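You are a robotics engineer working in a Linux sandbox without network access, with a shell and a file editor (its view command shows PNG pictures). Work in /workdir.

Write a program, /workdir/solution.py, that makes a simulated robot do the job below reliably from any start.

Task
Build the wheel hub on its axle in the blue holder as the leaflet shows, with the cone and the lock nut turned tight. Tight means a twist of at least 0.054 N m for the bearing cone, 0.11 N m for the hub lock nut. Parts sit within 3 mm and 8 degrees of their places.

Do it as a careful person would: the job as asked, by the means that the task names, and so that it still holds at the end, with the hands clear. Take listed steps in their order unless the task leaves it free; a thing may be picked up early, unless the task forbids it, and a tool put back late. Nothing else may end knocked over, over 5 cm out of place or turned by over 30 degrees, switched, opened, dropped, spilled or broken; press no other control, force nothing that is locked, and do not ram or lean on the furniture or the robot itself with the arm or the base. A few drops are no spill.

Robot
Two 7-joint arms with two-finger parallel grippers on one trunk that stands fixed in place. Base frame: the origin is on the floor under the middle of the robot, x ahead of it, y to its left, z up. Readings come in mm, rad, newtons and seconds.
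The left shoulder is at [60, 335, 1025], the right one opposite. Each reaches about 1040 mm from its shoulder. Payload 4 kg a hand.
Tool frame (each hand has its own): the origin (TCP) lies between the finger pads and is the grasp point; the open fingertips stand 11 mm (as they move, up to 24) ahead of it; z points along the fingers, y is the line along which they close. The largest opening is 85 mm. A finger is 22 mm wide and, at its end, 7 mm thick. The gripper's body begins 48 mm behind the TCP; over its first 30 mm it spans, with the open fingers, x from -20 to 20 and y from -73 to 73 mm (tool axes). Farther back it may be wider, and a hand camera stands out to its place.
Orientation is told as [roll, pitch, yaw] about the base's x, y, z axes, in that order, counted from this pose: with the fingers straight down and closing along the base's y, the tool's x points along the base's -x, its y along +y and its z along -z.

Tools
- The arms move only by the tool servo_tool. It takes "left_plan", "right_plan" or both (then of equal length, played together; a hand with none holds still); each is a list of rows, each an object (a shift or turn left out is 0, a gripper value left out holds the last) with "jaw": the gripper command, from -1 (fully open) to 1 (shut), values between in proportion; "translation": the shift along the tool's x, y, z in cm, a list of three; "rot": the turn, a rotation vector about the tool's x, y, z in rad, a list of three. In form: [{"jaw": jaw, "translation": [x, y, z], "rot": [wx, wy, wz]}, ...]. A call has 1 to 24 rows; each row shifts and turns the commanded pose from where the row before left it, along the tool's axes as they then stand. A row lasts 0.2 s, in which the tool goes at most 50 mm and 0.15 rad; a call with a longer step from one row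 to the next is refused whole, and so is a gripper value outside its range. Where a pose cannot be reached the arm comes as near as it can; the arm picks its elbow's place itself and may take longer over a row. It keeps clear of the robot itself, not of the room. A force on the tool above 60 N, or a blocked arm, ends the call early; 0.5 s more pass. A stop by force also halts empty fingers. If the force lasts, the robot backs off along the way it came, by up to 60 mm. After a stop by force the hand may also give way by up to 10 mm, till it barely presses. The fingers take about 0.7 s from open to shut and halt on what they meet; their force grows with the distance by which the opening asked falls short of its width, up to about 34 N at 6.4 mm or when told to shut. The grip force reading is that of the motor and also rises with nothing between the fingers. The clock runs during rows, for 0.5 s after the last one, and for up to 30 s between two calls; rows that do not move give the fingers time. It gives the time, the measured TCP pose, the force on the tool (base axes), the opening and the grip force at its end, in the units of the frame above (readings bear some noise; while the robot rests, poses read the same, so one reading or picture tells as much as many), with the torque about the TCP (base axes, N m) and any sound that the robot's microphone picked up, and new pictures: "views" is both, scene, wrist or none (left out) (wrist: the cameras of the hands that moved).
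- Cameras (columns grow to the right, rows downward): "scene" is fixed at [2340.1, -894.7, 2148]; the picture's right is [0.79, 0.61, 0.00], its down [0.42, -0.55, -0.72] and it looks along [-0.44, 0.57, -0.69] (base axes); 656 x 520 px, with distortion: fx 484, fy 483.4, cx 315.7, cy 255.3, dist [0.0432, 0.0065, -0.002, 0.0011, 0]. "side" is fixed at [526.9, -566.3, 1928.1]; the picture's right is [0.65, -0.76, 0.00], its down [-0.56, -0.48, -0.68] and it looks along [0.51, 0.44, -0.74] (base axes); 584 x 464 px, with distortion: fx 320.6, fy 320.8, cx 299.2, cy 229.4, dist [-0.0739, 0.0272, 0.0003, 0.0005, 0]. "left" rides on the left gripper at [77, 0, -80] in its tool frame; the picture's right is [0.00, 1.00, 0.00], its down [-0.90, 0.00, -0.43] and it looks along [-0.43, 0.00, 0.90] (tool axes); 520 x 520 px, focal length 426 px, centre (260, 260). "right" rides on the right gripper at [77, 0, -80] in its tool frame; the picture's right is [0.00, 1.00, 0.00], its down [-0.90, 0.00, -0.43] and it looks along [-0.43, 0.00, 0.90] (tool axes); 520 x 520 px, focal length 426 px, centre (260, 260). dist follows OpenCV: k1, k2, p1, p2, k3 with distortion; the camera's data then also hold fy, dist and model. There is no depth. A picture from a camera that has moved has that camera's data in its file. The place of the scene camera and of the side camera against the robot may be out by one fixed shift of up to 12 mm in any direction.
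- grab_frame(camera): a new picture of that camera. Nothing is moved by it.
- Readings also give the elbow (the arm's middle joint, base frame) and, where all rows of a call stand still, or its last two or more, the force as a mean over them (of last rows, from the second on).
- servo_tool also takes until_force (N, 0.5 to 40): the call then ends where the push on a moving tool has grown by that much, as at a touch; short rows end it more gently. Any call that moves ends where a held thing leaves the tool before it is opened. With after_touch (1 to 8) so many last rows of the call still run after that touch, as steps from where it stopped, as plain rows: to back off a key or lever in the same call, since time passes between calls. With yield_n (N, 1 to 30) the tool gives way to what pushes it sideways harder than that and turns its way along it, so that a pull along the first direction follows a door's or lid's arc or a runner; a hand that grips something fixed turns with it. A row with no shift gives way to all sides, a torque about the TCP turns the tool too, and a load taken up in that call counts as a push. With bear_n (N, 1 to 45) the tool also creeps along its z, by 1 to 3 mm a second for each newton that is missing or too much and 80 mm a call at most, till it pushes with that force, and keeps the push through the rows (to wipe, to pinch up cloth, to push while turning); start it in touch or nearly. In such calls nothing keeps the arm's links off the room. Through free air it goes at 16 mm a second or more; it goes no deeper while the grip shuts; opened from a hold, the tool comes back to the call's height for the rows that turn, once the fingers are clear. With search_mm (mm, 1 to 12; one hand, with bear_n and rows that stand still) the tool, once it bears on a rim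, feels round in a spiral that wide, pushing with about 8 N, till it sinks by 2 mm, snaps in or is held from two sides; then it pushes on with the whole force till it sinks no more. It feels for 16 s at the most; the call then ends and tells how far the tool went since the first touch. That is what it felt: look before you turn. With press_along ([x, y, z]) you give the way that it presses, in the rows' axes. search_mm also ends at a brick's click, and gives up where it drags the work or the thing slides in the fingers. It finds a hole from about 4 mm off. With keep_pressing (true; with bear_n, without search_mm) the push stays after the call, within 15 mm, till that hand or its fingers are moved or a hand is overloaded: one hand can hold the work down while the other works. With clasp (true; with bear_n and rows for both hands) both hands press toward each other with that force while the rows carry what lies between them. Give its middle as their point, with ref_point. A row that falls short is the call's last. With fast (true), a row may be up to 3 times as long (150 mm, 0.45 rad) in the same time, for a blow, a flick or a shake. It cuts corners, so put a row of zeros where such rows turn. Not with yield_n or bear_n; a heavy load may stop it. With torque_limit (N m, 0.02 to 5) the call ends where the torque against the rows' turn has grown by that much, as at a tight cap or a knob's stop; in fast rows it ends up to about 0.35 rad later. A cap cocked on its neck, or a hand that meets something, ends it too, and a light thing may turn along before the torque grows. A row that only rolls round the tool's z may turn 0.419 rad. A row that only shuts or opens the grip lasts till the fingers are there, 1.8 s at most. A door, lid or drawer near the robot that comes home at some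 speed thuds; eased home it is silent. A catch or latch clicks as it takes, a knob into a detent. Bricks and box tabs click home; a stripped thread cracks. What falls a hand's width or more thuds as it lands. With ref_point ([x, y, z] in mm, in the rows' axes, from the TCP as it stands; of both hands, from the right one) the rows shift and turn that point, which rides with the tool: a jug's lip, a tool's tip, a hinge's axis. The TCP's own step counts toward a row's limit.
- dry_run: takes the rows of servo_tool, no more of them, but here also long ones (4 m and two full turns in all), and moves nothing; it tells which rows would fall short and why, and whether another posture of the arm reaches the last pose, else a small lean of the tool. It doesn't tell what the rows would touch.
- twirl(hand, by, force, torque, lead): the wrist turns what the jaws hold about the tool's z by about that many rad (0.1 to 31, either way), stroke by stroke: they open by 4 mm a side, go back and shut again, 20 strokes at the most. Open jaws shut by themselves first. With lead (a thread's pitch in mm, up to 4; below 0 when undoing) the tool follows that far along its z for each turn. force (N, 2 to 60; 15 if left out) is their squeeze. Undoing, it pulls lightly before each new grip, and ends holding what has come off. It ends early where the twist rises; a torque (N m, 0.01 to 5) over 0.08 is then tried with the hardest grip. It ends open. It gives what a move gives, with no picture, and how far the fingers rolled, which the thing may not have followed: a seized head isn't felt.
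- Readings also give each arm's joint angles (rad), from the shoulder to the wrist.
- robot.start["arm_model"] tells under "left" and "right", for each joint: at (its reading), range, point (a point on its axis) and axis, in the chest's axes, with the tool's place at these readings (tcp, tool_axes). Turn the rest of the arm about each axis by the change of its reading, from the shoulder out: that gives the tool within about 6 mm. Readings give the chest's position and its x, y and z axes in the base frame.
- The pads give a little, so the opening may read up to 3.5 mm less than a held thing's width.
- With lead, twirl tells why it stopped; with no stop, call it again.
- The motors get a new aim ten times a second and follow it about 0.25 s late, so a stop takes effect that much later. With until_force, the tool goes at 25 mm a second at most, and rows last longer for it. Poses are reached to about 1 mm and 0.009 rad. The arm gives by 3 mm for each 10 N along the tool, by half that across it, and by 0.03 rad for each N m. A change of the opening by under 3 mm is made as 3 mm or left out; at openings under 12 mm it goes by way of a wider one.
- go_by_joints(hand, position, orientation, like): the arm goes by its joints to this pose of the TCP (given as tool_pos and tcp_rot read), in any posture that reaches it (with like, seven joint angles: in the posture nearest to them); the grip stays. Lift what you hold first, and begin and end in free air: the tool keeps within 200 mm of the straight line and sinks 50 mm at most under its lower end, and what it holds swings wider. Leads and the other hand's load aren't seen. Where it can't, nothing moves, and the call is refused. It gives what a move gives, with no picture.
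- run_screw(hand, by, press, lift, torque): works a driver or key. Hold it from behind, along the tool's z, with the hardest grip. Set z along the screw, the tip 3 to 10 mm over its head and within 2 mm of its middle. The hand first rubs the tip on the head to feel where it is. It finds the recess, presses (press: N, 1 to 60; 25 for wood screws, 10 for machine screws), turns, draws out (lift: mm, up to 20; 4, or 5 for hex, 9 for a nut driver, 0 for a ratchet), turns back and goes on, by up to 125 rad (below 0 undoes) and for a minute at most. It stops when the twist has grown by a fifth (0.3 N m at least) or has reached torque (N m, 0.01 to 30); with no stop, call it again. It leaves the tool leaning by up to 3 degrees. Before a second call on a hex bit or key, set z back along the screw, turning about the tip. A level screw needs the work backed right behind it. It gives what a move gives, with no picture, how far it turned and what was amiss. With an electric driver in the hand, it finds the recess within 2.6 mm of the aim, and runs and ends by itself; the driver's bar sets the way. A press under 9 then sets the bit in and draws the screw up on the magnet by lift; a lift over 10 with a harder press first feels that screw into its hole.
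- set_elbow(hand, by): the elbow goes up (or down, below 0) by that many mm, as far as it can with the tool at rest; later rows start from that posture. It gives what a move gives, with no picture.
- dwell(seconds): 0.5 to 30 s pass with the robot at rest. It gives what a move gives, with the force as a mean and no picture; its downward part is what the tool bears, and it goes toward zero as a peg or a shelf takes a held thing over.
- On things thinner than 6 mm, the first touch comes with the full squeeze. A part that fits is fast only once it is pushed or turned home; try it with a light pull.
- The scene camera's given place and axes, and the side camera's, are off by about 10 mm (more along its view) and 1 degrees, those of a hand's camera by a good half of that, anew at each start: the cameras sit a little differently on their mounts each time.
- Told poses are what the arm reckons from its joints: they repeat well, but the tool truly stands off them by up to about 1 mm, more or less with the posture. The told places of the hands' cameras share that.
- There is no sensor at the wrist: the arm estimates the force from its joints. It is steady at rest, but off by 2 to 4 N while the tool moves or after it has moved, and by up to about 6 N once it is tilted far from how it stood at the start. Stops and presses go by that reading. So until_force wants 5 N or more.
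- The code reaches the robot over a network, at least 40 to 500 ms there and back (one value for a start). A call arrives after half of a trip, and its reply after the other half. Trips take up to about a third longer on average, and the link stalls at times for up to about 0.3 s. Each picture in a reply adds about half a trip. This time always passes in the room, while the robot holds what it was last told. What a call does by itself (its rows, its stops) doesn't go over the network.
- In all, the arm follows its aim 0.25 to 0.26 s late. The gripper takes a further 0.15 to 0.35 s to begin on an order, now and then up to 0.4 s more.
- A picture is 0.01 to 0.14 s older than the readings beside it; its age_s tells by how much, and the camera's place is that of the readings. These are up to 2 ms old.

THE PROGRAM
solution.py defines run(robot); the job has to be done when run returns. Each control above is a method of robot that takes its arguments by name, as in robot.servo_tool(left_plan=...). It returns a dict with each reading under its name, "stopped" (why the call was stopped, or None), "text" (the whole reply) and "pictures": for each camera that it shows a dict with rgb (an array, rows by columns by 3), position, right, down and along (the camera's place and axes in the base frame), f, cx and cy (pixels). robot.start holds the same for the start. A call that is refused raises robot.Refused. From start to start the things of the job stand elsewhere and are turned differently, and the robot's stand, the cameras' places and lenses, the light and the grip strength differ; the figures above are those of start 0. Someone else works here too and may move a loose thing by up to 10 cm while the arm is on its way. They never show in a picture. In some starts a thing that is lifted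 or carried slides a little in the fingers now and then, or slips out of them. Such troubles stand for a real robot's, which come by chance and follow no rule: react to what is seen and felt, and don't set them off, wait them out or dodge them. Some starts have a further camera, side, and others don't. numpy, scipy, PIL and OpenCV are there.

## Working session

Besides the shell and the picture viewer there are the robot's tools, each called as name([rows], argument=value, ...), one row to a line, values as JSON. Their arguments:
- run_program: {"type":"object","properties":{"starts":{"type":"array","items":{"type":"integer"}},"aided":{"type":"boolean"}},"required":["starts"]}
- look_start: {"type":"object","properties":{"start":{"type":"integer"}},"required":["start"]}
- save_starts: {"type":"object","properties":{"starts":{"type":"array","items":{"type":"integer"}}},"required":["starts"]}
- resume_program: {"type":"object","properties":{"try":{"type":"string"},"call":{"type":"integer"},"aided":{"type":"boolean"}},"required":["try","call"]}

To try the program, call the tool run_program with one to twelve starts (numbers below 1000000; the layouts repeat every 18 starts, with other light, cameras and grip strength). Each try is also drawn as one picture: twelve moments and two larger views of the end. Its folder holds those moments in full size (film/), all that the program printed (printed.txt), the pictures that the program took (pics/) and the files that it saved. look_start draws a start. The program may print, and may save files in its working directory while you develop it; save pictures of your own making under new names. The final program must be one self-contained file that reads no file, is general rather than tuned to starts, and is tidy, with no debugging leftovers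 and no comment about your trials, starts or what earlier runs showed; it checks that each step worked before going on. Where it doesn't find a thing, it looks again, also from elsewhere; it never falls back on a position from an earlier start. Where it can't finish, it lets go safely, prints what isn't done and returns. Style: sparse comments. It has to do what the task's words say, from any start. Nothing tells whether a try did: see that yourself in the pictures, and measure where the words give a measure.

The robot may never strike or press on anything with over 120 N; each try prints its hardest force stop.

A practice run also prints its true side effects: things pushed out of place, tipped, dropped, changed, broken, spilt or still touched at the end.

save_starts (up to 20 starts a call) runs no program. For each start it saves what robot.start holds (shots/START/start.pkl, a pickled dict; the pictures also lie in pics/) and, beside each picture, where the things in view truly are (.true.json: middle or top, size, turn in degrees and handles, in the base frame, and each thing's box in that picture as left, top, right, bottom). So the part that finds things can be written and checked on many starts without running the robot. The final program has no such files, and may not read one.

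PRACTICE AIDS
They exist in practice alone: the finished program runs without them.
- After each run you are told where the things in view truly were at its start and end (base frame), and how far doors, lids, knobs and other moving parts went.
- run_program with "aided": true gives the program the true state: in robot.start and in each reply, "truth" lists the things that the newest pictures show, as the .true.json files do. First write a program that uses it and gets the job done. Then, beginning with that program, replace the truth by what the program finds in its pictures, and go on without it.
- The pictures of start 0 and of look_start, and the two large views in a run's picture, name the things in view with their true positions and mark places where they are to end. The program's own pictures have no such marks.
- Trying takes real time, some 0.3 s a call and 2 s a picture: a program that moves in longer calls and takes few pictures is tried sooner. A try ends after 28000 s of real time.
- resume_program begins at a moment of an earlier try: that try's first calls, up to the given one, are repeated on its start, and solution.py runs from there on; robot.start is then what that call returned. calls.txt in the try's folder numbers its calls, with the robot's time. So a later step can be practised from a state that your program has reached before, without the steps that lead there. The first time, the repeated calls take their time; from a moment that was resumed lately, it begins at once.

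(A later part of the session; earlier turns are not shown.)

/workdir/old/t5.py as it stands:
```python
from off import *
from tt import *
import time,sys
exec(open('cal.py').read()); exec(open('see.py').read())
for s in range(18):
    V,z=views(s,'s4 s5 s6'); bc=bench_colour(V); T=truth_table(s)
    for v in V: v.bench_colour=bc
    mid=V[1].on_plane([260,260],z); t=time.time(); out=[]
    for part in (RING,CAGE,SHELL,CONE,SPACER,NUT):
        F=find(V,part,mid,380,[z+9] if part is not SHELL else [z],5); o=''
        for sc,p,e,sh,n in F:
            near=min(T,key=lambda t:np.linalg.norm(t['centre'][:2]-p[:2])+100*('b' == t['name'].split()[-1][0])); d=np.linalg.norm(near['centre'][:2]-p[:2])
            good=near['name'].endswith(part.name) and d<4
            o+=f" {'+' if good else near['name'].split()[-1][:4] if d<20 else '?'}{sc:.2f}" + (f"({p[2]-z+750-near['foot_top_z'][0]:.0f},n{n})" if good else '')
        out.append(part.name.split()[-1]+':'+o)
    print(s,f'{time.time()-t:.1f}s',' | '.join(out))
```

```bash
cd /workdir && cat p4_job.py
```

```text
# The job

# Each step: the part, the height of its foot over the axle's lower end once it is on, the height at which
# the fingers let it go, and how much too high it may then show.
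STEPS = [(AXLE, 0, 0, 2.5), (RING, 37, 37, 3), (CAGE, 42.5, 47, 6), (SHELL, 39.7, 39.7, 3), (CAGE, 96, 110.5, 15),
         (RING, 103, 111.5, 15), (CONE, 99, 99, 9), (SPACER, 117, 122.5, 4), (NUT, 128, 128, 4)]
# The turns that bring a part home at 1 mm a turn, the twist that is asked for, and the least that will do.
THREADS = {CONE: (4, 0.14, 0.085), NUT: (6, 0.18, 0.13)}
# Tilts of the hand, and what it costs to hold a part upright at each: for the holder, for a place far down
# the axle, or for one near its tip. Above 100 the part has to be put down and taken anew.
STEEP = [-0.85, -0.7, 0, 0.25, LEAN, 0.6], [150, 50, 0, 15, 30, 150]
DEEP = [-3.2, -0.5, -0.25, 0, 0.25, LEAN, 0.65, 1.6, 1.8, 3.2], [400, 100, 70, 40, 45, 0, 20, 60, 100, 400]
SHALLOW = [-3.2, -0.5, -0.25, 0, LEAN, 0.65, 1.6, 1.8, 3.2], [400, 70, 25, 10, 0, 4, 50, 100, 400]
PICKING_TILTS = -0.5, -0.25, 0, 0.25, LEAN, 0.65, 0.9

Grasp = namedtuple("Grasp", "cost pos yaw tilt axis grip")


class Unfinished(Exception):
    pass


class Slipped(Exception):
    pass


class Item:
    """A loose part: where its middle is, and which way its axis points."""

    def __init__(self, part, middle, axis=UP):
        self.part, self.middle, self.axis = part, middle, axis

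    def cylinders(self):
        part, rise = self.part, self.part.radius * np.hypot(*self.axis[:2])
        steps = np.linspace(-0.5, 0.5, int(part.height / 10) + 2)[:, None] * part.height
        return [(x, y, part.radius, z + rise) for x, y, z in self.middle + steps * self.axis]


def standing(part, foot):
    return Item(part, foot + part.height / 2 * UP)


def slab(middle, length, width, heading):
    points = grid([length / 2 - 5, width / 2 - 5, 0], 5)
    points[:, :2] *= [length / 2 - 5, width / 2 - 5] / np.maximum(points[:, :2].max(0), 1)
    return [(x, y, 5, z) for x, y, z in middle + points @ turn(heading * UP).T]


class Job:
    def __init__(self, robot):
        self.robot, self.arm, self.camera = robot, Arm(robot, "left"), Camera()
        self.bench, self.todo, self.held = 750.0, list(STEPS), None
        self.fixed, self.boards, self.pegs, self.stack, self.loose = [], [], [], [], []
        # Once a part has been missed or dropped, parts are no longer taken to stand upright.
        self.upset = False

    # Getting about

    def obstacles(self, without=None):
        pegs = [peg for peg in self.pegs if not without or apart(np.array(peg[:3]), without.middle) > 3]
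        return self.fixed + self.boards + pegs + [c for item in self.loose if item is not without for c in item.cylinders()]

    def relief(self, margin, without=None):
        return Relief(self.obstacles(without) + self.stack, self.bench, margin)

    def riding(self):
        """Points on the hand and on what it holds, in the tool's axes."""
        points = hand_points(self.arm.opening)
        if not self.held:
            return points
        return np.vstack([points, self.foot + (self.held.around + self.held.height / 2 * UP) @ self.part_axes.T])

    def easy_yaw(self, point, goal, tilt, about, extra=lambda yaw: 0):
        """A yaw near `about` at which a point of the tool is at the goal with little strain and room round the hand."""
        relief, points = Relief(self.obstacles(), self.bench, 15), hand_points(self.arm.opening)

        def cost(yaw):
            axes = attitude(yaw, tilt)
            pos = goal - axes @ point
            return strain(pos, yaw, tilt) + 3 * abs(yaw - about) + 2 * max(0, relief.depth(pos + points @ axes.T))

        return min([about, *outward(goal) + np.arange(-2, 2.01, 0.25)], key=lambda yaw: cost(yaw) + extra(yaw))

    def check_hold(self):
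        if self.held and (self.arm.opening < 3 or "left the tool" in (self.arm.stopped or "")):
            raise Slipped

    def travel(self, pos, yaw, tilt):
        """Goes to the pose, rising over what stands in the way."""
        if self.arm.wound_up():
            self.unwind()
        return self.pass_over(pos, yaw, tilt)

    def pass_over(self, pos, yaw, tilt):
        arm, relief, points = self.arm, self.relief(16), self.riding()
        n = int(max(apart(pos, arm.aim) / 10, abs(yaw - arm.yaw) / 0.07, abs(tilt - arm.tilt) / 0.07)) + 2
        path, yaws, tilts = (np.linspace(a, b, n) for a, b in ((arm.aim, pos), (arm.yaw, yaw), (arm.tilt, tilt)))
        need = [p[2] + relief.depth(p + points @ attitude(y, t).T) + 14 for p, y, t in zip(path, yaws, tilts)]
        steps = np.abs(np.arange(n) - np.arange(n)[:, None])
        path[:, 2] = np.maximum(path[:, 2], (need - 12 * np.maximum(steps - 2, 0)).max(1))
        poses = [(path[i], yaws[i], tilts[i]) for i in sorted({*range(0, n, 2), n - 1})] + [(pos, yaw, tilt)]
        if path[0, 2] > arm.aim[2] + 10:
            arm.follow(poses[:1], 25)
            self.check_hold()
        arrived = arm.follow(poses[1:])
        self.check_hold()
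        return arrived

    def unwind(self):
        """Brings the arm's joints back from near their ends, high over the bench."""
        pos = SHOULDER + 560 * heading_vector(outward(self.holder) - np.pi - 0.2) + 60 * UP
        debug("UNWIND", np.array(self.arm.joints))
        self.arm.move([*self.arm.aim[:2], max(self.arm.aim[2], pos[2])], step=25)
        self.pass_over(pos, self.arm.yaw, self.arm.tilt)
        self.arm.unwind(pos)
        self.check_hold()

    def picture(self):
        return View(self.robot.grab_frame(camera="left")["pictures"]["left"], self.camera, self.arm.opening)

    def look(self, eye, yaw, tilt):
        """A picture with the camera at `eye`, or as little above it as is safe."""
        axes = attitude(yaw, tilt)
        pos = eye - axes @ CAMERA_AT
        pos[2] += max(0, self.relief(16).depth(pos + self.riding() @ axes.T) + 14)
        self.travel(pos, yaw, tilt)
        return self.picture()

    def inspect(self, target, yaw, tilt, distance=170, shifts=((40, 45), (40, -45))):
        """Close pictures of a point, with the camera shifted back and to the side."""
        axes = attitude(yaw, tilt)
        eye = target - axes @ CAMERA_AXES[:, 2] * distance
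        return [self.look(eye + turn(yaw * UP) @ [back * tilt / LEAN, side, 0], yaw, tilt) for back, side in shifts]

    # Finding things

    def overview(self, across=0):
        self.arm.grip(85)
        self.above = []
        for along in (270, 110, -50, -210):
            eye = self.holder + turn(self.heading * UP) @ [along, across, 410 - 0.4 * abs(across)]
            self.above.append(self.look(eye, outward(eye), LEAN))

    def find_holder(self):
        """Sees roughly where the holder is; gives the pictures."""
        arm = self.arm
        views = [View(self.robot.start["pictures"]["left"], self.camera, arm.opening)]
        arm.move([*arm.aim[:2], max(arm.aim[2], 1055)])
        for angle in (-0.4, 0.4, 1.0, -0.9):
            if spot_holder(views, self.bench):
                break
            pos = SHOULDER + 600 * heading_vector(angle) + 35 * UP
            arm.move(pos, outward(pos), LEAN)
            views.append(self.picture())
        if not spot_holder(views, self.bench):
            raise Unfinished("the blue holder is not in sight")
        middle, _ = spot_holder(views, self.bench)
        pos = SHOULDER + min(610, apart(middle, SHOULDER)) * heading_vector(outward(middle) - np.pi) + 30 * UP
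        for spin in np.array([2.2, 1.1, 0]) * np.sign(arm.yaw - outward(arm.aim)):
            arm.move(pos, outward(pos) + spin, 0)
            views.append(self.picture())
        self.holder, heading = spot_holder(views, self.bench)
        left = outward(self.holder) - np.pi / 2
        self.heading = left + wrap(heading - left, np.pi)
        return views

    def map_bench(self):
        views = self.find_holder()
        self.overview()
        views += self.above
        self.bench, agreeing = calibrate(views, self.camera, self.bench)
        if agreeing < 100:
            raise Unfinished("the hand's camera could not be calibrated")
        pixels = np.vstack([v.logs[::4, ::4].reshape(-1, 3) for v in self.above])
        self.camera.bench_colour = np.median(pixels[pixels[:, 1] > 0.15], axis=0)
        self.holder, _ = spot_holder(views, self.bench)
        for span in (14, 2):
            self.holder, fit = locate(self.above[1:], HOLDER, self.holder, [span, span, 0], turn(self.heading * UP))
            self.heading = best_turn(self.above[1:], HOLDER, self.holder, self.heading + np.arange(-0.12, 0.12, 0.01))
        debug("holder", self.holder, fit, np.degrees(self.heading), self.camera.mount, agreeing)
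        if fit < 0.2:
            raise Unfinished("the holder's jaws were not made out")
        self.fixed = [(x, y, 9, z + 12) for x, y, z in find_leaflet(views, self.bench, self.heading)]
        self.fixed += slab(self.holder + 10 * UP, 110, 70, self.heading) + [(*self.holder[:2], 19, self.bench + 49)]
        for bolt in itertools.product((-45, 45), (-25, 25), [0]):
            self.fixed.append((*(self.holder + turn(self.heading * UP) @ bolt)[:2], 5.5, self.bench + 13))
        self.take_stock()

    def wanted(self, part):
        return sum(step[0] is part for step in self.todo)

    def known(self, part):
        return [item for item in self.loose if item.part is part]

    def take_stock(self, mistaken=()):
        """Maps the boards and the parts that stand upright, favouring the places where they were before."""
        self.boards = [c for board in find_boards(self.above, self.holder + 10 * UP) for c in slab(*board)]
        fixed, before, self.loose = Relief(self.fixed, self.bench, 3), self.loose, []
        for part in dict.fromkeys(step[0] for step in self.todo):
            places = [p for p in find_standing(self.above, part, self.holder, 420, self.bench)
                      if fixed.depth(p[None]) < 20 and all(apart(p, wrong) > 15 for wrong in mistaken)]
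            places.sort(key=lambda p: sum(1 - 2 * (i.part is part) for i in before if apart(p, i.middle) < 10))
            self.loose += [standing(part, p) for p in places[:self.wanted(part)]]
        debug("stock", [(i.part.name, i.middle.round().tolist()) for i in self.loose])

    def ground(self, mistaken, without=None):
        """What a lost part may lie on. It is not looked for where other things are known to be."""
        others = [(x, y, r + 3, z + 15) for item in self.loose if item is not without for x, y, r, z in item.cylinders()]
        return Relief(self.fixed + self.boards + self.stack + others
                      + [(x, y, 20, self.bench + 200) for x, y, _ in mistaken], self.bench, -2)

    def search(self, part, across, mistaken):
        """Looks over the whole bench for such parts; gives those found, or just one that has fallen over."""
        self.upset = True
        self.overview(across)
        if not across:
            self.take_stock(mistaken)
        if len(self.known(part)) < self.wanted(part):
            score, middle, axis = find_anyhow(self.above, part, self.holder, 420, self.ground(mistaken))
            debug("search", part.name, score, middle, axis)
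            if score > 0.6:
                self.loose.append(Item(part, middle, axis))
                return self.loose[-1:]
        return self.known(part)

    def free_spot(self):
        """A place on the bare bench, in easy reach and with room round it."""
        spots, things = self.holder + grid([240, 240, 0], 15), np.array(self.obstacles() + self.stack)
        bare = sum(weight * np.max([v.share("bare", spots, grid([size, size, 0], size / 5)) for v in self.above], 0)
                   for size, weight in ((35, 400), (70, 100)))
        room = [(apart(spot, things[:, :3]) - things[:, 2] - 0.3 * (things[:, 3] - self.bench)).min() for spot in spots]
        reach = [strain(spot + 50 * UP, outward(spot), 0.0) for spot in spots]
        return spots[np.argmax(bare + 2 * np.minimum(room, 100) - reach - 0.05 * apart(spots, self.holder))]

    def close_look(self, item, yaw, tilt, mistaken):
        """Measures the item from near by; gives the pictures, or None if it is not there."""
        part = item.part
        self.arm.grip(max(60, part.width + 24))
        if self.upset:
            distance = 160 + 1.5 * max(part.radius, part.height / 2)
            for _ in range(2):
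                guess, yaw = item.middle, self.easy_yaw(CAMERA_AT, item.middle + distance * UP, LEAN, yaw)
                views = self.inspect(guess, yaw, LEAN, distance, ((40, 50), (40, -50), (-40, 0)))
                score, middle, axis = find_anyhow(views, part, guess, 25 + part.height / 2, self.ground(mistaken, item))
                debug("lies", part.name, score, middle, axis)
                item.middle, item.axis = middle, -axis if part.reversible and axis[2] < 0 else axis
                if apart(middle, guess) < 25 or score < 0.75 * LEAST_LIKENESS[part]:
                    break
            if score < LEAST_LIKENESS[part]:
                return None
            foot = middle - part.height / 2 * UP
            if item.axis[2] < 0.99 or np.abs(self.bench + LEVELS - foot[2]).min() > 3:
                return views
        else:
            target = item.middle + (37 if part is AXLE else part.face[0, 2] - part.height / 2) * UP
            views = self.inspect(target, yaw, tilt, 200 if part is AXLE else 160 + 1.5 * part.radius)
            places = [p for p in find_standing(views, part, item.middle, 40, self.bench) if apart(p, item.middle) < 20]
            if not places:
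                return None
            foot = places[0]
        foot[2] = self.bench + LEVELS[np.abs(self.bench + LEVELS - foot[2]).argmin()]
        item.middle, item.axis = locate(views, part.outline, foot, [2.5, 2.5, 0])[0] + part.height / 2 * UP, UP
        return views

    def measure_holder(self):
        self.arm.grip(60)
        views = self.inspect(self.holder + 44 * UP, outward(self.holder), 0.0)
        self.holder, fit = locate(views, HOLDER_TOP, self.holder, [3, 3, 0], turn(self.heading * UP))
        debug("bore", self.holder, fit)
        self.base = self.holder + 27 * UP
        self.tip = self.base + AXLE.height * UP
        self.hub_yaw = self.easy_yaw(np.zeros(3), self.tip, LEAN, outward(self.tip))
        self.view_hub()

    def view_hub(self):
        self.arm.grip(60)
        self.hub_views = self.inspect(self.base + 121 * UP, self.hub_yaw, LEAN, 185)

    def on_axis(self, height):
        return self.base + (self.tip - self.base) * height / AXLE.height

    def measure_hub(self, part, seat):
        """Measures the axle's tip anew, and gives the place of the part that came on last."""
        tip, fit = locate(self.hub_views, tip_outline, self.base + AXLE.height * UP, [3, 3, 6 if part is AXLE else 3])
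        debug("tip", tip - self.base, fit)
        if fit > 0.25:
            self.tip[:2] = tip[:2]
        place, fit = locate(self.hub_views, part.outline, self.on_axis(seat + 4), [3, 3, 8])
< truncated lines 290-354 >
...p.arange(0, np.pi / 3, 0.03))
            grasp = self.plan_grip(item, tilt_costs, failed, flats)
            debug("grip", grasp.cost, grasp.yaw - outward(item.middle), grasp.tilt, grasp.axis,
                  grasp.grip, (item.middle + (grasp.grip - part.height / 2) * grasp.axis - grasp.pos) @ attitude(grasp.yaw, grasp.tilt))
            if part is AXLE:
                block = best_turn(views, rectangle(70, 70, -73), item.middle, self.heading + np.arange(-0.78, 0.78, 0.02))
                self.axle_yaw = grasp.yaw + self.heading - block
            if self.take(item, grasp):
                return self.lift(item)
            failed.append(grasp.yaw)
            self.upset = True
        raise Unfinished(f"the {part.name} could not be found or picked up")

    def take(self, item, grasp):
        """Comes down on the item and shuts the fingers; tells whether they hold it."""
        arm, part, (_, pos, yaw, tilt, axis, grip) = self.arm, item.part, grasp
        hover = pos + (part.below(-axis) - (grip - part.height / 2) * axis[2] + 22) * UP
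        arm.grip(part.width + 14)
        if not self.travel(hover, yaw, tilt):
            return False
        arm.settle(np.zeros(3), hover)
        arm.move(arm.aim + pos - hover, step=3, until_force=10)
        debug("down", arm.pos - pos, arm.stopped)
        if arm.pos[2] > pos[2] + 3 or not part.width - 4 < arm.grip(0) < part.width + 3:
            debug("missed", arm.opening)
            arm.grip(part.width + 14)
            arm.move(hover, step=10)
            return False
        axes = turn(yaw * UP) @ turn([0, np.arctan2(axis @ heading_vector(yaw), axis[2]), 0])
        self.held, self.part_axes, self.taken = part, arm.axes.T @ axes, grasp
        self.foot = arm.axes.T @ (item.middle + (grip - part.height / 2) * axis - grip * axes[:, 2] - arm.pos)
        debug("took", arm.opening)
        return True

    def take_again(self, part, foot, tilt):
        """Takes hold of a part that is on the axle, or of the axle in the holder."""
        pos = foot + part.grip * UP - attitude(self.hub_yaw, tilt) @ self.pinches(part, tilt)[0][0]
        return self.take(standing(part, foot), Grasp(0, pos, self.hub_yaw, tilt, UP, part.grip))

    def lift(self, item):
        arm, part, (x, y, z) = self.arm, item.part, item.middle
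        self.loose.remove(item)
        if item.axis is UP and z - part.height / 2 > self.bench + 14:
            self.pegs += [(x, y, part.hole + 3, self.bench + 18), (x, y, part.hole - 1, self.bench + 24)]
        elif item.axis is UP and z - part.height / 2 > self.bench + 5 and part in (AXLE, CONE):
            self.pegs.append((x, y, 11, self.bench + (27 if part is AXLE else 18)))
        arm.follow([(arm.aim + rise * UP, arm.yaw, arm.tilt) for rise in (2, 5, 9, 14, 20, 27, 35)])
        self.check_hold()

    # Handling the held part

    def foot_now(self):
        return self.arm.pos + self.arm.axes @ self.foot

    def upright_tilt(self):
        return np.arctan2(self.part_axes[0, 2], -self.part_axes[2, 2])

    def measure_hold(self):
        """Sees how the part really lies in the fingers; tells whether it was made out."""
        part, grip, view = self.held, self.taken.grip, self.picture()
        outline = part.rims_from if part.height > 10 else part.outline
        pinch, step = self.foot + self.part_axes[:, 2] * grip, 0.02 if part is AXLE else 0.04
        fits = []
        for pitch in step * (np.arange(-42, 43) if part is SHELL and self.upset else np.arange(-15, 16)):
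            axes = turn([0, pitch, 0]) @ self.part_axes
            guess = view.tcp + view.tool_axes @ (pinch - axes[:, 2] * grip)
            place, fit = locate([view], outline, guess, [6, 1.2, 6], view.tool_axes @ axes)
            fits.append((fit - 0.25 * min(abs(pitch), 0.25) - 0.006 * np.linalg.norm(place - guess), fit, place, axes, pitch, place - guess))
        _, fit, place, axes, pitch, shift = max(fits, key=lambda f: f[0])
        debug("hold", part.name, fit, pitch, shift, self.arm.opening)
        if fit > 0.2:
            self.foot, self.part_axes = view.tool_axes.T @ (place - view.tcp), axes
        return fit > 0.2

    def carry(self, goal, yaw, tilt):
        return self.travel(goal - attitude(yaw, tilt) @ self.foot, yaw, tilt)

    def lower(self, goal, step=1.2, force=8):
        """Lowers the held part's foot to the goal, or till it touches; gives how far it stays above."""
        self.arm.move(self.arm.aim + goal - self.foot_now(), step=step, until_force=force)
        self.check_hold()
        debug("lower", self.foot_now() - goal, self.foot_now()[2] - self.base[2], bool(self.arm.stopped))
        return self.foot_now()[2] - goal[2]

    def wiggle(self, radius):
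        """Circles the held part under a light push, so that it finds its seat."""
        arm = self.arm
        spiral = [radius * t * heading_vector(4 * np.pi * t) for t in np.linspace(0, 1, 20)] + [np.zeros(3)]
        arm.follow([(arm.aim + s, arm.yaw, arm.tilt) for s in spiral], bear_n=6, press_along=(-UP @ arm.aim_axes).tolist())
        arm.resync()
        self.check_hold()
        debug("wiggle", self.foot_now() - self.base, self.arm.stopped)

    def let_go(self):
        width, self.held = self.held.width, None
        self.arm.grip(width + 14)
        self.arm.move(self.arm.aim + 40 * UP, step=15)

    def laying_pose(self, spot, tilt_costs):
        """The pose that sets the held part on the spot as upright as may be, the axle flat, and easy to take."""
        part, axis = self.held, self.part_axes[:, 2]
        middle = self.foot + part.height / 2 * axis
        tilt = np.clip(wrap(self.upright_tilt() + np.pi / 2, np.pi) if part is AXLE else self.upright_tilt(), -0.5, 0.9)

        def taking(yaw):
            laid = attitude(yaw, tilt) @ axis
            return self.plan_grip(Item(part, spot + part.below(laid) * UP, laid), tilt_costs, []).cost

        yaw = self.easy_yaw(middle, spot + 30 * UP, tilt, outward(spot), taking)
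        pos = spot - attitude(yaw, tilt) @ middle
        pos[2] = self.bench - (self.riding() @ attitude(yaw, tilt).T)[:, 2].min()
        return pos, yaw, tilt

    def set_aside(self, tilt_costs=STEEP):
        """Puts the held part on a free place of the bench, or the axle back where it stood."""
        part, self.upset = self.held, True
        if part is AXLE and self.taken.axis is UP:
            pos, yaw, tilt = self.taken[1:4]
            self.travel(pos + 30 * UP, yaw, tilt)
        else:
            spot = self.free_spot()
            for _ in range(2):
                pos, yaw, tilt = self.laying_pose(spot, tilt_costs)
                self.travel(pos + 20 * UP, yaw, tilt)
                self.measure_hold()
        debug("aside", part.name, pos, tilt, self.upright_tilt())
        self.lower(self.foot_now() + (pos[2] - 7 - self.arm.pos[2]) * UP)
        axis = self.arm.axes @ self.part_axes[:, 2]
        item = Item(part, self.foot_now() + part.height / 2 * axis, axis)
        self.let_go()
        self.loose.append(item)

    def after_slip(self):
        """Clears the hand; tells whether the part was lost over the holder."""
        near = apart(self.foot_now(), self.holder) < 20
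        debug("SLIP", self.held.name, self.foot_now(), self.foot_now() - self.base, self.arm.opening)
        self.upset = True
        self.let_go()
        return near

    def engage(self, release, tilt_costs):
        """Starts the held part on the axle, or the axle in the bore; tries round about where it stands on a rim."""
        arm, part = self.arm, self.held
        mouth, depth = self.base + 17 * UP if part is AXLE else self.tip, 14 if part is SHELL else 10
        for shift in [np.zeros(3)] * 2 + [r * heading_vector(a * np.pi / 3) for r in (1.8, 3.2) for a in range(6)]:
            tilt = self.upright_tilt()
            if np.interp(tilt, *tilt_costs) > 100:
                return False
            yaw = self.easy_yaw(self.foot, self.on_axis(release), tilt, outward(mouth) if part is AXLE else self.hub_yaw)
            if part is AXLE:
                yaw += wrap(self.axle_yaw - yaw, np.pi / 3)
            self.carry(mouth + 20 * UP + 40 * heading_vector(yaw), yaw, tilt)
            if not self.measure_hold():
                return False
            if abs(self.upright_tilt() - tilt) > 0.3:
                continue
            self.carry(mouth + shift + 4 * UP, yaw, self.upright_tilt())
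            arm.settle(self.foot, mouth + shift + 3 * UP)
            self.check_hold()
            if self.lower(mouth + shift - depth * UP) < depth - 5:
                return True
            arm.move(arm.aim + 8 * UP, step=4)
            self.check_hold()
        return False

    # The steps

    def clear_holder(self):
        """Moves a cone out of the way that the built hub would shut in."""
        for _ in range(3):
            if any(item.part is CONE and apart(item.middle, self.holder) < 75 for item in self.loose):
                try:
                    self.fetch(CONE, STEEP)
                    self.set_aside()
                except Slipped:
                    self.after_slip()
                    self.search(CONE, 0, [])

    def sink_axle(self):
        """Lowers the axle into the bore, turning it to and fro till its nut goes between the jaws."""
        arm = self.arm
        for twist in (0.16, 0.16, -0.48, -0.16, -0.16, -0.16, -0.16, -0.16, 0):
            if self.lower(self.base - 3 * UP) < 5.5:
                break
            arm.move(arm.aim + 3 * UP, step=3)
            axes = attitude(arm.yaw + twist, arm.tilt)
            arm.move(arm.aim + (arm.aim_axes - axes) @ self.foot, arm.yaw + twist, torque_limit=0.1)
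            self.check_hold()
            debug("twist", arm.stopped)
            if arm.stopped:
                self.lower(self.base - 3 * UP)
                break

    def slide_down(self, release):
        """Leads the held part down the axle, as far as the hand has room."""
        arm = self.arm
        if abs(arm.tilt - LEAN) > 0.12:
            release = max(release, (90 if arm.tilt < LEAN else 55) - self.held.grip)
        hand = self.on_axis(release) + (hand_points(arm.opening) - self.foot) @ arm.axes.T
        goal = self.on_axis(release + max(0, Relief(self.obstacles(), self.bench, 4).depth(hand) + 5))
        if 100 < release < 115:
            goal[:2] = self.cup[:2]
        if self.foot_now()[2] > goal[2] + 15:
            self.lower(self.on_axis(goal[2] - self.base[2] + 12), step=4, force=10)
        if self.lower(goal - 2.5 * UP) > 5.5:
            self.wiggle(1.8)

    def put_on(self, part, seat, release, slack):
        before, place = self.hub_views, None
        tilt_costs = STEEP if part is AXLE else DEEP if seat + part.grip < 90 else SHALLOW
        for _ in range(8):
            sure = False
            try:
                if place is None:
                    self.fetch(part, tilt_costs)
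                    if not self.engage(release, tilt_costs):
                        self.set_aside(tilt_costs)
                        continue
                if place is None or self.take_again(part, place, 0.0 if part is AXLE else LEAN):
                    self.sink_axle() if part is AXLE else self.slide_down(release)
                    self.let_go()
                    sure = True
            except Slipped:
                if not self.after_slip():
                    continue
            self.stack.append((*self.base[:2], part.width / 2 + 1, self.base[2] + seat + part.height))
            self.view_hub()
            points = self.on_axis(seat) + (SHAFT if part is AXLE else part.face)
            change = np.median([np.linalg.norm(a.looks(points) - b.looks(points), axis=1)
                                for a, b in zip(before, self.hub_views)])
            debug("change", change)
            place = self.measure_hub(part, seat) if change > (0.15 if sure else 0.25) else None
            if place is not None and place[2] < self.base[2] + seat + slack:
                if part is SHELL:
                    self.cup = place
                return
        raise Unfinished(f"the {part.name} would not go to its place")

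    def twirl(self, pos, angle, torque):
        """Turns what stands between the fingers; gives the turns made, and whether the twist stopped them."""
        arm = self.arm
        arm.move(pos, tilt=0.0, step=8)
        arm.settle(np.zeros(3), pos)
        reply = self.robot.twirl(hand="left", by=angle, lead=float(np.sign(angle)), torque=torque)
        arm.note(reply)
        arm.jaw = 1 - 2 * arm.opening / 85
        arm.resync()
        debug("twirl", arm.pos - pos, arm.yaw - outward(pos), arm.opening, arm.stopped, reply["fingers rolled"])
        return abs(reply["fingers rolled"]) / (2 * np.pi), "twist" in (arm.stopped or "")

    def screw_down(self, part, start):
        arm, (needed, torque, least) = self.arm, THREADS[part]
        seat = start - needed
        for _ in range(4):
            pos = self.on_axis(seat + part.height - 5.5) + tip_ahead(part.width) * UP
            arm.grip(part.width + 12)
            self.travel(pos + 35 * UP, outward(pos), 0.0)
            total = stops = 0
            while stops < 2 and total < needed + 2.5:
                turns, stopped = self.twirl(pos, 2 * np.pi, torque)
                total, stops = total + max(turns, 0.2), (stops + 1) * stopped
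            arm.move(arm.aim + 40 * UP, step=15)
            self.view_hub()
            place = self.measure_hub(part, seat)
            home = place[2] < self.base[2] + seat + 2.2
            if home and stops == 2:
                return
            if home:
                torque = max(least, 0.8 * torque)
            elif self.take_again(part, place, 0.0):
                if stops:
                    self.twirl(arm.aim, -2 * np.pi, 0.25)
                else:
                    self.wiggle(2.5)
                self.let_go()
        raise Unfinished(f"the {part.name} did not come tight")

    def build(self):
        Arm(self.robot, "right").move([380, -450, 1100])
        self.map_bench()
        self.measure_holder()
        self.clear_holder()
        while self.todo:
            part, seat, release, slack = self.todo[0]
            self.put_on(part, seat, release, slack)
            if part in THREADS:
                self.screw_down(part, seat)
            self.todo.pop(0)

    def withdraw(self):
        try:
            if self.held:
                self.set_aside()
        except Slipped:
            self.after_slip()
        self.arm.move([*self.arm.aim[:2], max(self.arm.aim[2], self.bench + 310)], step=25)


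def run(robot):
    job = Job(robot)
    try:
        job.build()
        print("The hub is built, with the cone and the lock nut tight.")
    except (Unfinished, Slipped, robot.Refused) as trouble:
        print(f"Stopped: {trouble}. Not done: {', '.join(step[0].name for step in job.todo)}.")
    job.withdraw()
```

```bash
cd /workdir && sed -n 286,360p p4_job.py; cat dev.py; cat x_drop.py; cat x_axle.py; cat sm.sh; cat t5.py; cat ld.py; cat oj.py
```

```text
        debug("tip", tip - self.base, fit)
        if fit > 0.25:
            self.tip[:2] = tip[:2]
        place, fit = locate(self.hub_views, part.outline, self.on_axis(seat + 4), [3, 3, 8])
        debug("seen", part.name, place - self.on_axis(seat), fit)
        return place

    # Picking up

    def pinches(self, part, tilt):
        """Where the part may lie on the pads, in the tool's axes, and what each place costs. The best comes first."""
        best = np.clip(-3 * tilt / LEAN, -4, 4), {AXLE: 12, SHELL: 11}.get(part, 5)
        across, depth = np.array(list(itertools.product((best[0], -7, 7, -9.6, 9.6), (best[1], 4, 3, 1.8, 1.2)))).T
        costs = (1.5 * abs(across - best[0]) + 2 * (best[1] - depth)
                 + 50 * ramp(np.minimum(depth, 11 - abs(across)), 3.5, 0))
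        return np.c_[across, 0 * depth, tip_ahead(part.width) - depth], costs

    def plan_grip(self, item, tilt_costs, failed, flats=None):
        """The best grasp that leaves the part's axis square to the line along which the fingers close."""
        part, middle = item.part, item.middle
        tight, roomy = self.relief(2, item), self.relief(9, item)
        points = np.vstack([hand_points(part.width + gap) for gap in (0, 14)])
        yaws = outward(middle) + np.arange(-21, 22) * np.pi / 24
        if flats is not None:
            yaws = np.unique(np.round(yaws - wrap(yaws + np.pi / 2 - flats, np.pi / 3), 3))
        elif item.axis is not UP:
            yaws -= wrap(yaws[0] - np.arctan2(item.axis[1], item.axis[0]), np.pi / 24)
        grips = (100, 70, part.grip) if part is AXLE and item.axis[2] < 0.7 else (part.grip,)
        ways = []
        for yaw, tilt, sign in itertools.product(yaws, PICKING_TILTS, (1, -1)[:1 + part.reversible]):
            ahead, aside, up = sign * item.axis @ turn(yaw * UP)
            cost = np.interp(wrap(tilt - np.arctan2(ahead, up)), *tilt_costs) + 400 * max(0, abs(aside) - 0.06)
            cost += strain(middle + (grips[0] - part.height / 2) * sign * item.axis + 35 * UP, yaw, tilt)
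            cost += sum(25 * ramp(abs(yaw - other), 0.7, 0.2) for other in failed)
            ways += [(cost + 5 * i, yaw, tilt, sign, grip) for i, grip in enumerate(grips)]
        best = None
        for cost, yaw, tilt, sign, grip in sorted(ways):
            if best and cost > best.cost:
                break
            axes, axis = attitude(yaw, tilt), sign * item.axis
            for pinch, extra in zip(*self.pinches(part, tilt)):
                pos = middle + (grip - part.height / 2) * axis - axes @ pinch
                if not best or cost + extra < best.cost:
                    hand = pos + points @ axes.T
                    extra += np.interp(tight.depth(hand), [-0.6, 3, 100], [0, 80, 400]) + 15 * ramp(roomy.depth(hand), 0, 20)
                    if not best or cost + extra < best.cost:
                        best = Grasp(cost + extra, pos, yaw, tilt, axis, grip)
        return best

    def fetch(self, part, tilt_costs):
        """Finds such a part and lifts it."""
        failed, mistaken, sweeps = [], [], itertools.cycle((0, -110, 90))
        for attempt in range(12):
            items = self.known(part)
            if not items or attempt == 0 and len(items) < self.wanted(part):
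                items = self.search(part, next(sweeps), mistaken)
            if not items:
                continue
            grasp, item = min(((self.plan_grip(i, tilt_costs, failed), i) for i in items), key=lambda way: way[0].cost)
            guess = item.middle
            views = self.close_look(item, grasp.yaw, grasp.tilt, mistaken)
            debug("close", part.name, item.middle, bool(views))
            if not views:
                self.loose.remove(item)
                mistaken += [guess] * self.upset
                continue
            flats = None
            if part is NUT and item.axis is UP:
                flats = best_turn(views, hexagon(17, 4), item.middle, np.arange(0, np.pi / 3, 0.03))
            grasp = self.plan_grip(item, tilt_costs, failed, flats)
            debug("grip", grasp.cost, grasp.yaw - outward(item.middle), grasp.tilt, grasp.axis,
                  grasp.grip, (item.middle + (grasp.grip - part.height / 2) * grasp.axis - grasp.pos) @ attitude(grasp.yaw, grasp.tilt))
            if part is AXLE:
                block = best_turn(views, rectangle(70, 70, -73), item.middle, self.heading + np.arange(-0.78, 0.78, 0.02))
                self.axle_yaw = grasp.yaw + self.heading - block


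import pickle, time, os
np.set_printoptions(precision=2, suppress=True, linewidth=220)
_S = {"n": 0, "calls": 0, "truth": {}, "clock": 0}
def debug(*a):
    if a[0] == "cand" and a[4] < 0.1: return
    print(f"[{_S['calls']} {_S['clock']:.0f}s]", *[round(float(x), 3) if isinstance(x, (float, np.floating)) else x for x in a])
def extra(r):
    return [l for l in r["text"].split("\n") if not l.startswith(("left", "right", "chest", "head", "clock", "stopped"))]
class _Robot:
    def __init__(s, r): s.r, s.start, s.Refused = r, r.start, r.Refused
    def __getattr__(s, n):
        f = getattr(s.r, n)
        def g(**k):
            out = f(**k); _S["calls"] += 1; _S["clock"] = out.get("clock") or _S["clock"]
            if out.get("stopped") and "until_force" not in k and n != "twirl": debug("STOP", n, out["stopped"])
            if n == "servo_tool" and extra(out) not in ([], [""]): debug("TEXT", extra(out))
            t = out.get("truth")
            if n == "grab_frame" and t:
                t = t["things"] if isinstance(t, dict) else t
                _S["now"] = t
                for x in t:
                    if not x["name"].startswith(("hub", "dust r", "ball", "brass", "bearing", "axle", "leaflet", "hand")): continue
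                    key = (x["name"], *x["centre"], x["tilt"])
                    if key not in _S["truth"]:
                        _S["truth"][key] = 1
                        if _S["n"] > 8: debug("   T", x["name"], x["centre"], x["yaw"], x["tilt"], x["foot_top_z"])
            return out
        return g
_picture = Job.picture
def picture(self):
    v = _picture(self); _S["n"] += 1
    pickle.dump(dict(pic=dict(rgb=cv2.imencode(".png", v.rgb)[1], f=v.f, cx=v.centre[0], cy=v.centre[1], position=v.told_at, right=v.told_axes[:, 0], down=v.told_axes[:, 1], along=v.told_axes[:, 2]),
                     opening=v.opening, mount=self.camera.mount, colour=self.camera.bench_colour, bench=self.bench, base=getattr(self, "base", None), held=self.held and self.held.name, truth=_S.get('now'),
                     foot=getattr(self, "foot", None), part_axes=getattr(self, "part_axes", None)), open(f"v{_S['calls']:03d}.pkl", "wb"))
    return v
Job.picture = picture
_follow = Arm.follow
def follow(self, poses, *a, **k):
    ok = _follow(self, poses, *a, **k)
    if not ok and not k: debug("SHORT", self.pos - poses[-1][0], self.yaw - poses[-1][1], self.tilt - poses[-1][2], np.array(self.joints))
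    return ok
Arm.follow = follow
_pass = Job.pass_over
def pass_over(self, *a):
    ok = _pass(self, *a); _S.setdefault("j", []).append([_S["calls"], *self.arm.joints])
    return ok
Job.pass_over = pass_over
_run = run
def run(robot):
    t = time.time()
    try: _run(_Robot(robot))
    finally:
        j = np.array(_S.get("j", [[0] * 8])); np.save("joints.npy", j)
        import resource
        debug("END", time.time() - t, j.min(0)[1:], j.max(0)[1:], resource.getrusage(0).ru_maxrss // 1024)

# test hook: lets some parts fall once after the lift
_lift = Job.lift
ODDS = {AXLE: 0.4, SHELL: 0.5, CONE: 0.6, RING: 0.35, CAGE: 0.35, SPACER: 0.5, NUT: 0.5}
def lift(self, item):
    _lift(self, item)
    rng = _S.setdefault("rng", np.random.default_rng(int(abs(self.camera.mount[0]) * 1e6)))
    key = (item.part.name, len(self.todo))
    if key in _S: return
    _S[key] = 1
    if rng.random() > ODDS[item.part]: return
    a = self.arm
    a.move(a.aim + np.r_[rng.normal(0, 4, 2), 0], a.yaw, a.tilt + rng.normal(0, 0.22 if item.part in (CONE, SHELL) else 0.08))
    debug("TESTDROP", item.part.name)
    a.grip(85); self.robot.dwell(seconds=1.5); a.opening = 0
    raise Slipped
Job.lift = lift

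ODDS[AXLE] = 1.0
_put = Job.put_on
def put_on(self, part, *a):
    if part is not AXLE: raise Unfinished("test over")
    _put(self, part, *a)
Job.put_on = put_on
#!/bin/sh
# compact log from each drop/slip to the next seen
awk '/TESTDROP|SLIP/{f=1} f&&!/cand|close |twirl|stock|tip |change|down /{print} /seen /{f=0}' $1/printed.txt | sed 's/  */ /g' | cut -c1-${3:-130} | head -${2:-60}
# hold measurement against truth, for several pulls toward the expected place
from ld import *
PARTS={p.name:p for p in LEAST_LIKENESS}
TN={"axle":"hub axle","lock nut":"hub lock nut"}
def loc(views, outline, guess, span, axes, pull):
    place, span = np.array(guess, float), np.array(span, float)
    outlines = [turned(outline((v.at - place) @ axes) if callable(outline) else outline, axes) for v in views]
    for step, blur in ((1.2, 1.8), (0.5, 1.0), (0.15, 0.8)):
        places = place + grid(span, step) @ axes.T
        score = np.mean([v.fit(o, places, blur) for v, o in zip(views, outlines)], axis=0) - pull*np.linalg.norm(places-guess,axis=1)
        place, span = places[score.argmax()], (span > 0) * step * 1.2
    return place, score.max()
res={}
for run in sorted(glob.glob("runs/02[4789]_start*")):
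    if not glob.glob(run+"/v*.pkl"): continue
    prev=-9
    for n,t in events(run,"hold"):
        first=n-prev>6; prev=n
        if not first: continue
        name=re.match(r"[a-z ]+",t)[0].strip(); part=PARTS[name]; v=load(run,n); d=v.d
        foot,pa=d["foot"],d["part_axes"]
        exp=v.tcp+v.tool_axes@(foot+pa[:,2]*part.height/2)
        tr=[np.array(y["centre"]) for y in d["truth"] or [] if y["name"]==TN.get(name,name)]
        if not tr: continue
        tr=min(tr,key=lambda c:np.linalg.norm(c-exp))
        if np.linalg.norm(tr-exp)>15: continue
        grip=part.grip if part is not AXLE else min((70,100,131),key=lambda g:np.linalg.norm(foot+pa[:,2]*g-[0,0,16]))
        outline = part.rims_from if part.height > 10 else part.outline
        pinch, step = foot + pa[:, 2] * grip, 0.02 if part is AXLE else 0.04
        row=[exp-tr]
        for pull in (0,0.006,0.012,0.025):
            fits=[]
            for pitch in step*np.arange(-7,8):
                axes = turn([0, pitch, 0]) @ pa
                guess = v.tcp + v.tool_axes @ (pinch - axes[:, 2] * grip)
                place, fit = loc([v], outline, guess, [6, 1.2, 6], v.tool_axes @ axes, pull)
                fits.append((fit - 0.25 * min(abs(pitch), 0.25) - 0.006 * np.linalg.norm(place - guess)*(pull==0), place, axes))
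            _,place,axes=max(fits,key=lambda f:f[0])
            row.append(place+v.tool_axes@axes[:,2]*part.height/2-tr)
        res.setdefault(name,[]).append(row)
        if part is AXLE and abs((v.tool_axes@[0,0,1])[2])<0.95: print(run[5:],n,grip,*[r.round(1) for r in row])
for k,r in res.items():
    r=np.array(r); print(k,len(r),"xy rms",np.sqrt((r[...,:2]**2).sum(-1).mean(0)),"max",np.linalg.norm(r[...,:2],axis=-1).max(0),"z mean",r[...,2].mean(0),"sd",r[...,2].std(0))
import pickle, glob, re, numpy as np, cv2, lib
from lib import *
np.set_printoptions(precision=2, suppress=True, linewidth=220)
lib.debug = lambda *a: None
def load(run, n):
    d = pickle.load(open(f"{run}/v{n:03d}.pkl", "rb"))
    p = dict(d["pic"]); p["rgb"] = cv2.imdecode(p["rgb"], 1)
    c = Camera(); c.mount = d["mount"]; c.bench_colour = d["colour"]
    v = View(p, c, d["opening"]); v.d = d
    return v
def events(run, word):
    out = []
    for l in open(f"{run}/printed.txt"):
        m = re.match(r"\[(\d+) \d+s\] " + word + r"\b ?(.*)", l)
        if m: out.append((int(m[1]), m[2]))
    return out
def shots(run): return sorted(int(f[-7:-4]) for f in glob.glob(run + "/v???.pkl"))
def last(run, n, k=2): return [load(run, m) for m in [m for m in shots(run) if m <= n][-k:]]
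def crop(v, p, r=70, s=2):
    x, y = v.project(p).astype(int); im = cv2.copyMakeBorder(v.rgb, r+200, r+200, r+200, r+200, 0)
    return cv2.resize(im[y+200:y+200+2*r, x+200:x+200+2*r], None, fx=s, fy=s, interpolation=cv2.INTER_CUBIC)
def save(name, rows):
    w = max(sum(i.shape[1] for i in r) for r in rows)
    im = np.vstack([np.pad(np.hstack(r), ((0,0),(0,w-sum(i.shape[1] for i in r)),(0,0))) for r in rows])
    cv2.imwrite(name, im[..., ::-1])

def truth_at(run, n):
    """Latest printed truth lines up to call n: list of dict."""
    out = []
    for l in open(f"{run}/printed.txt"):
        m = re.match(r"\[(\d+) \d+s\]    T ([a-z ]+) (\[.*?\]) (\S+) (\d+) ", l)
        if m and int(m[1]) == n: out.append(dict(name=m[2], centre=np.array(eval(m[3])), tilt=int(m[5])))
    return out
from ld import *
import time, pickle, sys
def mkjob(run):
    n0=events(run,"holder")[0][0]
    vs=[load(run,n) for n in shots(run) if n<=n0]
    later=load(run,[n for n in shots(run) if n>n0][0])
    class R: start=pickle.load(open("shots/0/start.pkl","rb"))
    j=Job(R()); j.camera=later.camera; j.bench=later.d["bench"]
    for v in vs: v.camera=j.camera; v.remount()
    j.above=vs[-4:]
    h=events(run,"holder")[0][1]; j.holder=np.array([float(x) for x in h[1:h.index("]")].split()]); j.heading=np.radians(float(h[h.index("]")+1:].split()[1]))
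    j.fixed = [(x, y, 9, z + 12) for x, y, z in find_leaflet(vs, j.bench, j.heading)]
    j.fixed += slab(j.holder + 10 * UP, 110, 70, j.heading) + [(*j.holder[:2], 19, j.bench + 49)]
    j.take_stock(); j.base=j.holder+27*UP
    return j
def gshow(i,g):
    return (round(g.cost), round(g.yaw-outward(i.middle),2), g.tilt, g.grip, (i.middle+(g.grip-i.part.height/2)*g.axis-g.pos)@attitude(g.yaw,g.tilt))
```

```bash
cd /workdir && cp p2_see.py old/p2_v29.py && cp p3_arm.py old/p3_v29.py && cp p4_job.py old/p4_v29.py && sed -i 's/runs\/02\[4789\]_start/runs\/02[789]_start/; s/d\["truth"\] or \[\]/d.get("truth") or []/' t5.py && time python3 t5.py
```

```text
028_start2 223 131 [-2.   1.6 -0.3] [ 9.3  0.8 -3.8] [ 7.5  1.  -1.9] [ 6.3  1.  -1.1] [6.  1.  0.1]
028_start2 230 131 [ 9.   0.8 -3.9] [10.4  0.6 -3.5] [12.3  0.5 -3.5] [11.4  0.6 -3.8] [11.5  0.6 -3.8]
028_start2 240 131 [10.   0.6 -3.9] [12.9  0.4 -3.6] [13.1  0.4 -2.7] [12.8  0.4 -3.5] [13.5  0.3 -3.7]
028_start2 250 131 [13.6 -0.6 -4.6] [16.6 -1.  -4.5] [16.4 -0.9 -4.4] [16.4 -0.9 -4.3] [16.3 -0.9 -4.3]
028_start9 105 131 [1.7 0.8 0.9] [12.8  1.9  2.6] [10.5  1.6  1. ] [10.1  1.6  1.3] [9.9 1.6 1.4]
029_start0 73 70 [ 0.7 -0.3 -0.5] [ 1.3 -0.8 -4.1] [ 1.  -0.8 -0.4] [ 1.  -0.8 -0.5] [ 1.  -0.8 -0.5]
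029_start0 97 100 [-0.3 -0.8  0.9] [ 0.1 -6.5 -4.5] [ 0.1 -4.6 -4. ] [ 0.3 -2.  -2.5] [ 0.4 -0.8  0.2]
029_start0 106 100 [-3.  -6.3 -4.1] [-2.9 -5.8 -4.2] [-3.  -5.9 -4.1] [-3.  -6.  -4.1] [-3.1 -6.1 -4.1]
029_start0 116 100 [-3.1 -5.8 -5. ] [-3.4 -6.2 -4.8] [-3.3 -6.1 -4.8] [-3.1 -5.8 -5. ] [-3.1 -5.8 -5. ]
029_start1 112 70 [ 0.5  0.4 -0.3] [0.6 0.6 0.1] [0.6 0.6 0.1] [0.6 0.6 0.1] [ 0.5  0.4 -0.1]
029_start8 140 70 [-1.4  0.3 -1.5] [-2.4 -1.9 -6.4] [-1.9  0.4 -3.1] [-1.8  0.3 -2.2] [-1.8  0.4 -1.7]
029_start8 163 100 [-1.1  1.  -0.3] [-1.9  1.7 -3.6] [-1.7  1.4 -2.9] [-1.3  0.7 -0.4] [-1.3  0.8 -0.6]
axle 21 xy rms [4.87 6.83 6.55 6.27 6.29] max [13.64 16.59 16.44 16.44 16.29] z mean [-1.13 -2.61 -1.64 -1.3  -1.08] sd [1.91 2.2  1.89 1.88 1.91]
dust ring 14 xy rms [1.85 1.31 1.3  1.29 1.3 ] max [3.   2.23 2.23 2.23 2.23] z mean [-0.97 -0.97 -0.95 -1.02 -1.01] sd [1.52 0.51 0.5  0.67 0.72]
ball cage 14 xy rms [1.37 1.14 1.15 1.17 1.2 ] max [2.09 1.85 1.85 1.81 1.81] z mean [-0.47 -1.72 -1.48 -1.15 -0.86] sd [0.79 0.57 0.49 0.5  0.4 ]
hub shell 7 xy rms [1.42 1.26 1.17 1.17 1.24] max [2.16 2.08 1.89 1.89 1.89] z mean [-0.55 -0.04  0.01 -0.25 -0.42] sd [0.56 0.51 0.54 0.59 0.56]
bearing cone 10 xy rms [1.79 1.41 1.43 1.39 1.37] max [2.52 2.19 2.19 2.2  2.2 ] z mean [-0.67  0.33 -0.38 -0.14 -0.31] sd [0.52 0.98 1.21 0.64 0.6 ]
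brass spacer 8 xy rms [1.73 2.31 1.22 1.33 1.29] max [2.57 5.33 1.7  1.91 1.95] z mean [-1.31 -1.12 -0.92 -0.98 -1.08] sd [2.18 2.38 1.82 1.81 1.7 ]
lock nut 7 xy rms [2.02 1.2  1.19 1.14 1.18] max [3.55 1.79 1.76 1.76 1.76] z mean [-1.06  0.13 -0.53 -0.83 -0.67] sd [0.96 1.56 1.27 0.98 0.93]
real	2m29.766s
user	2m22.446s
sys	0m8.781s
```

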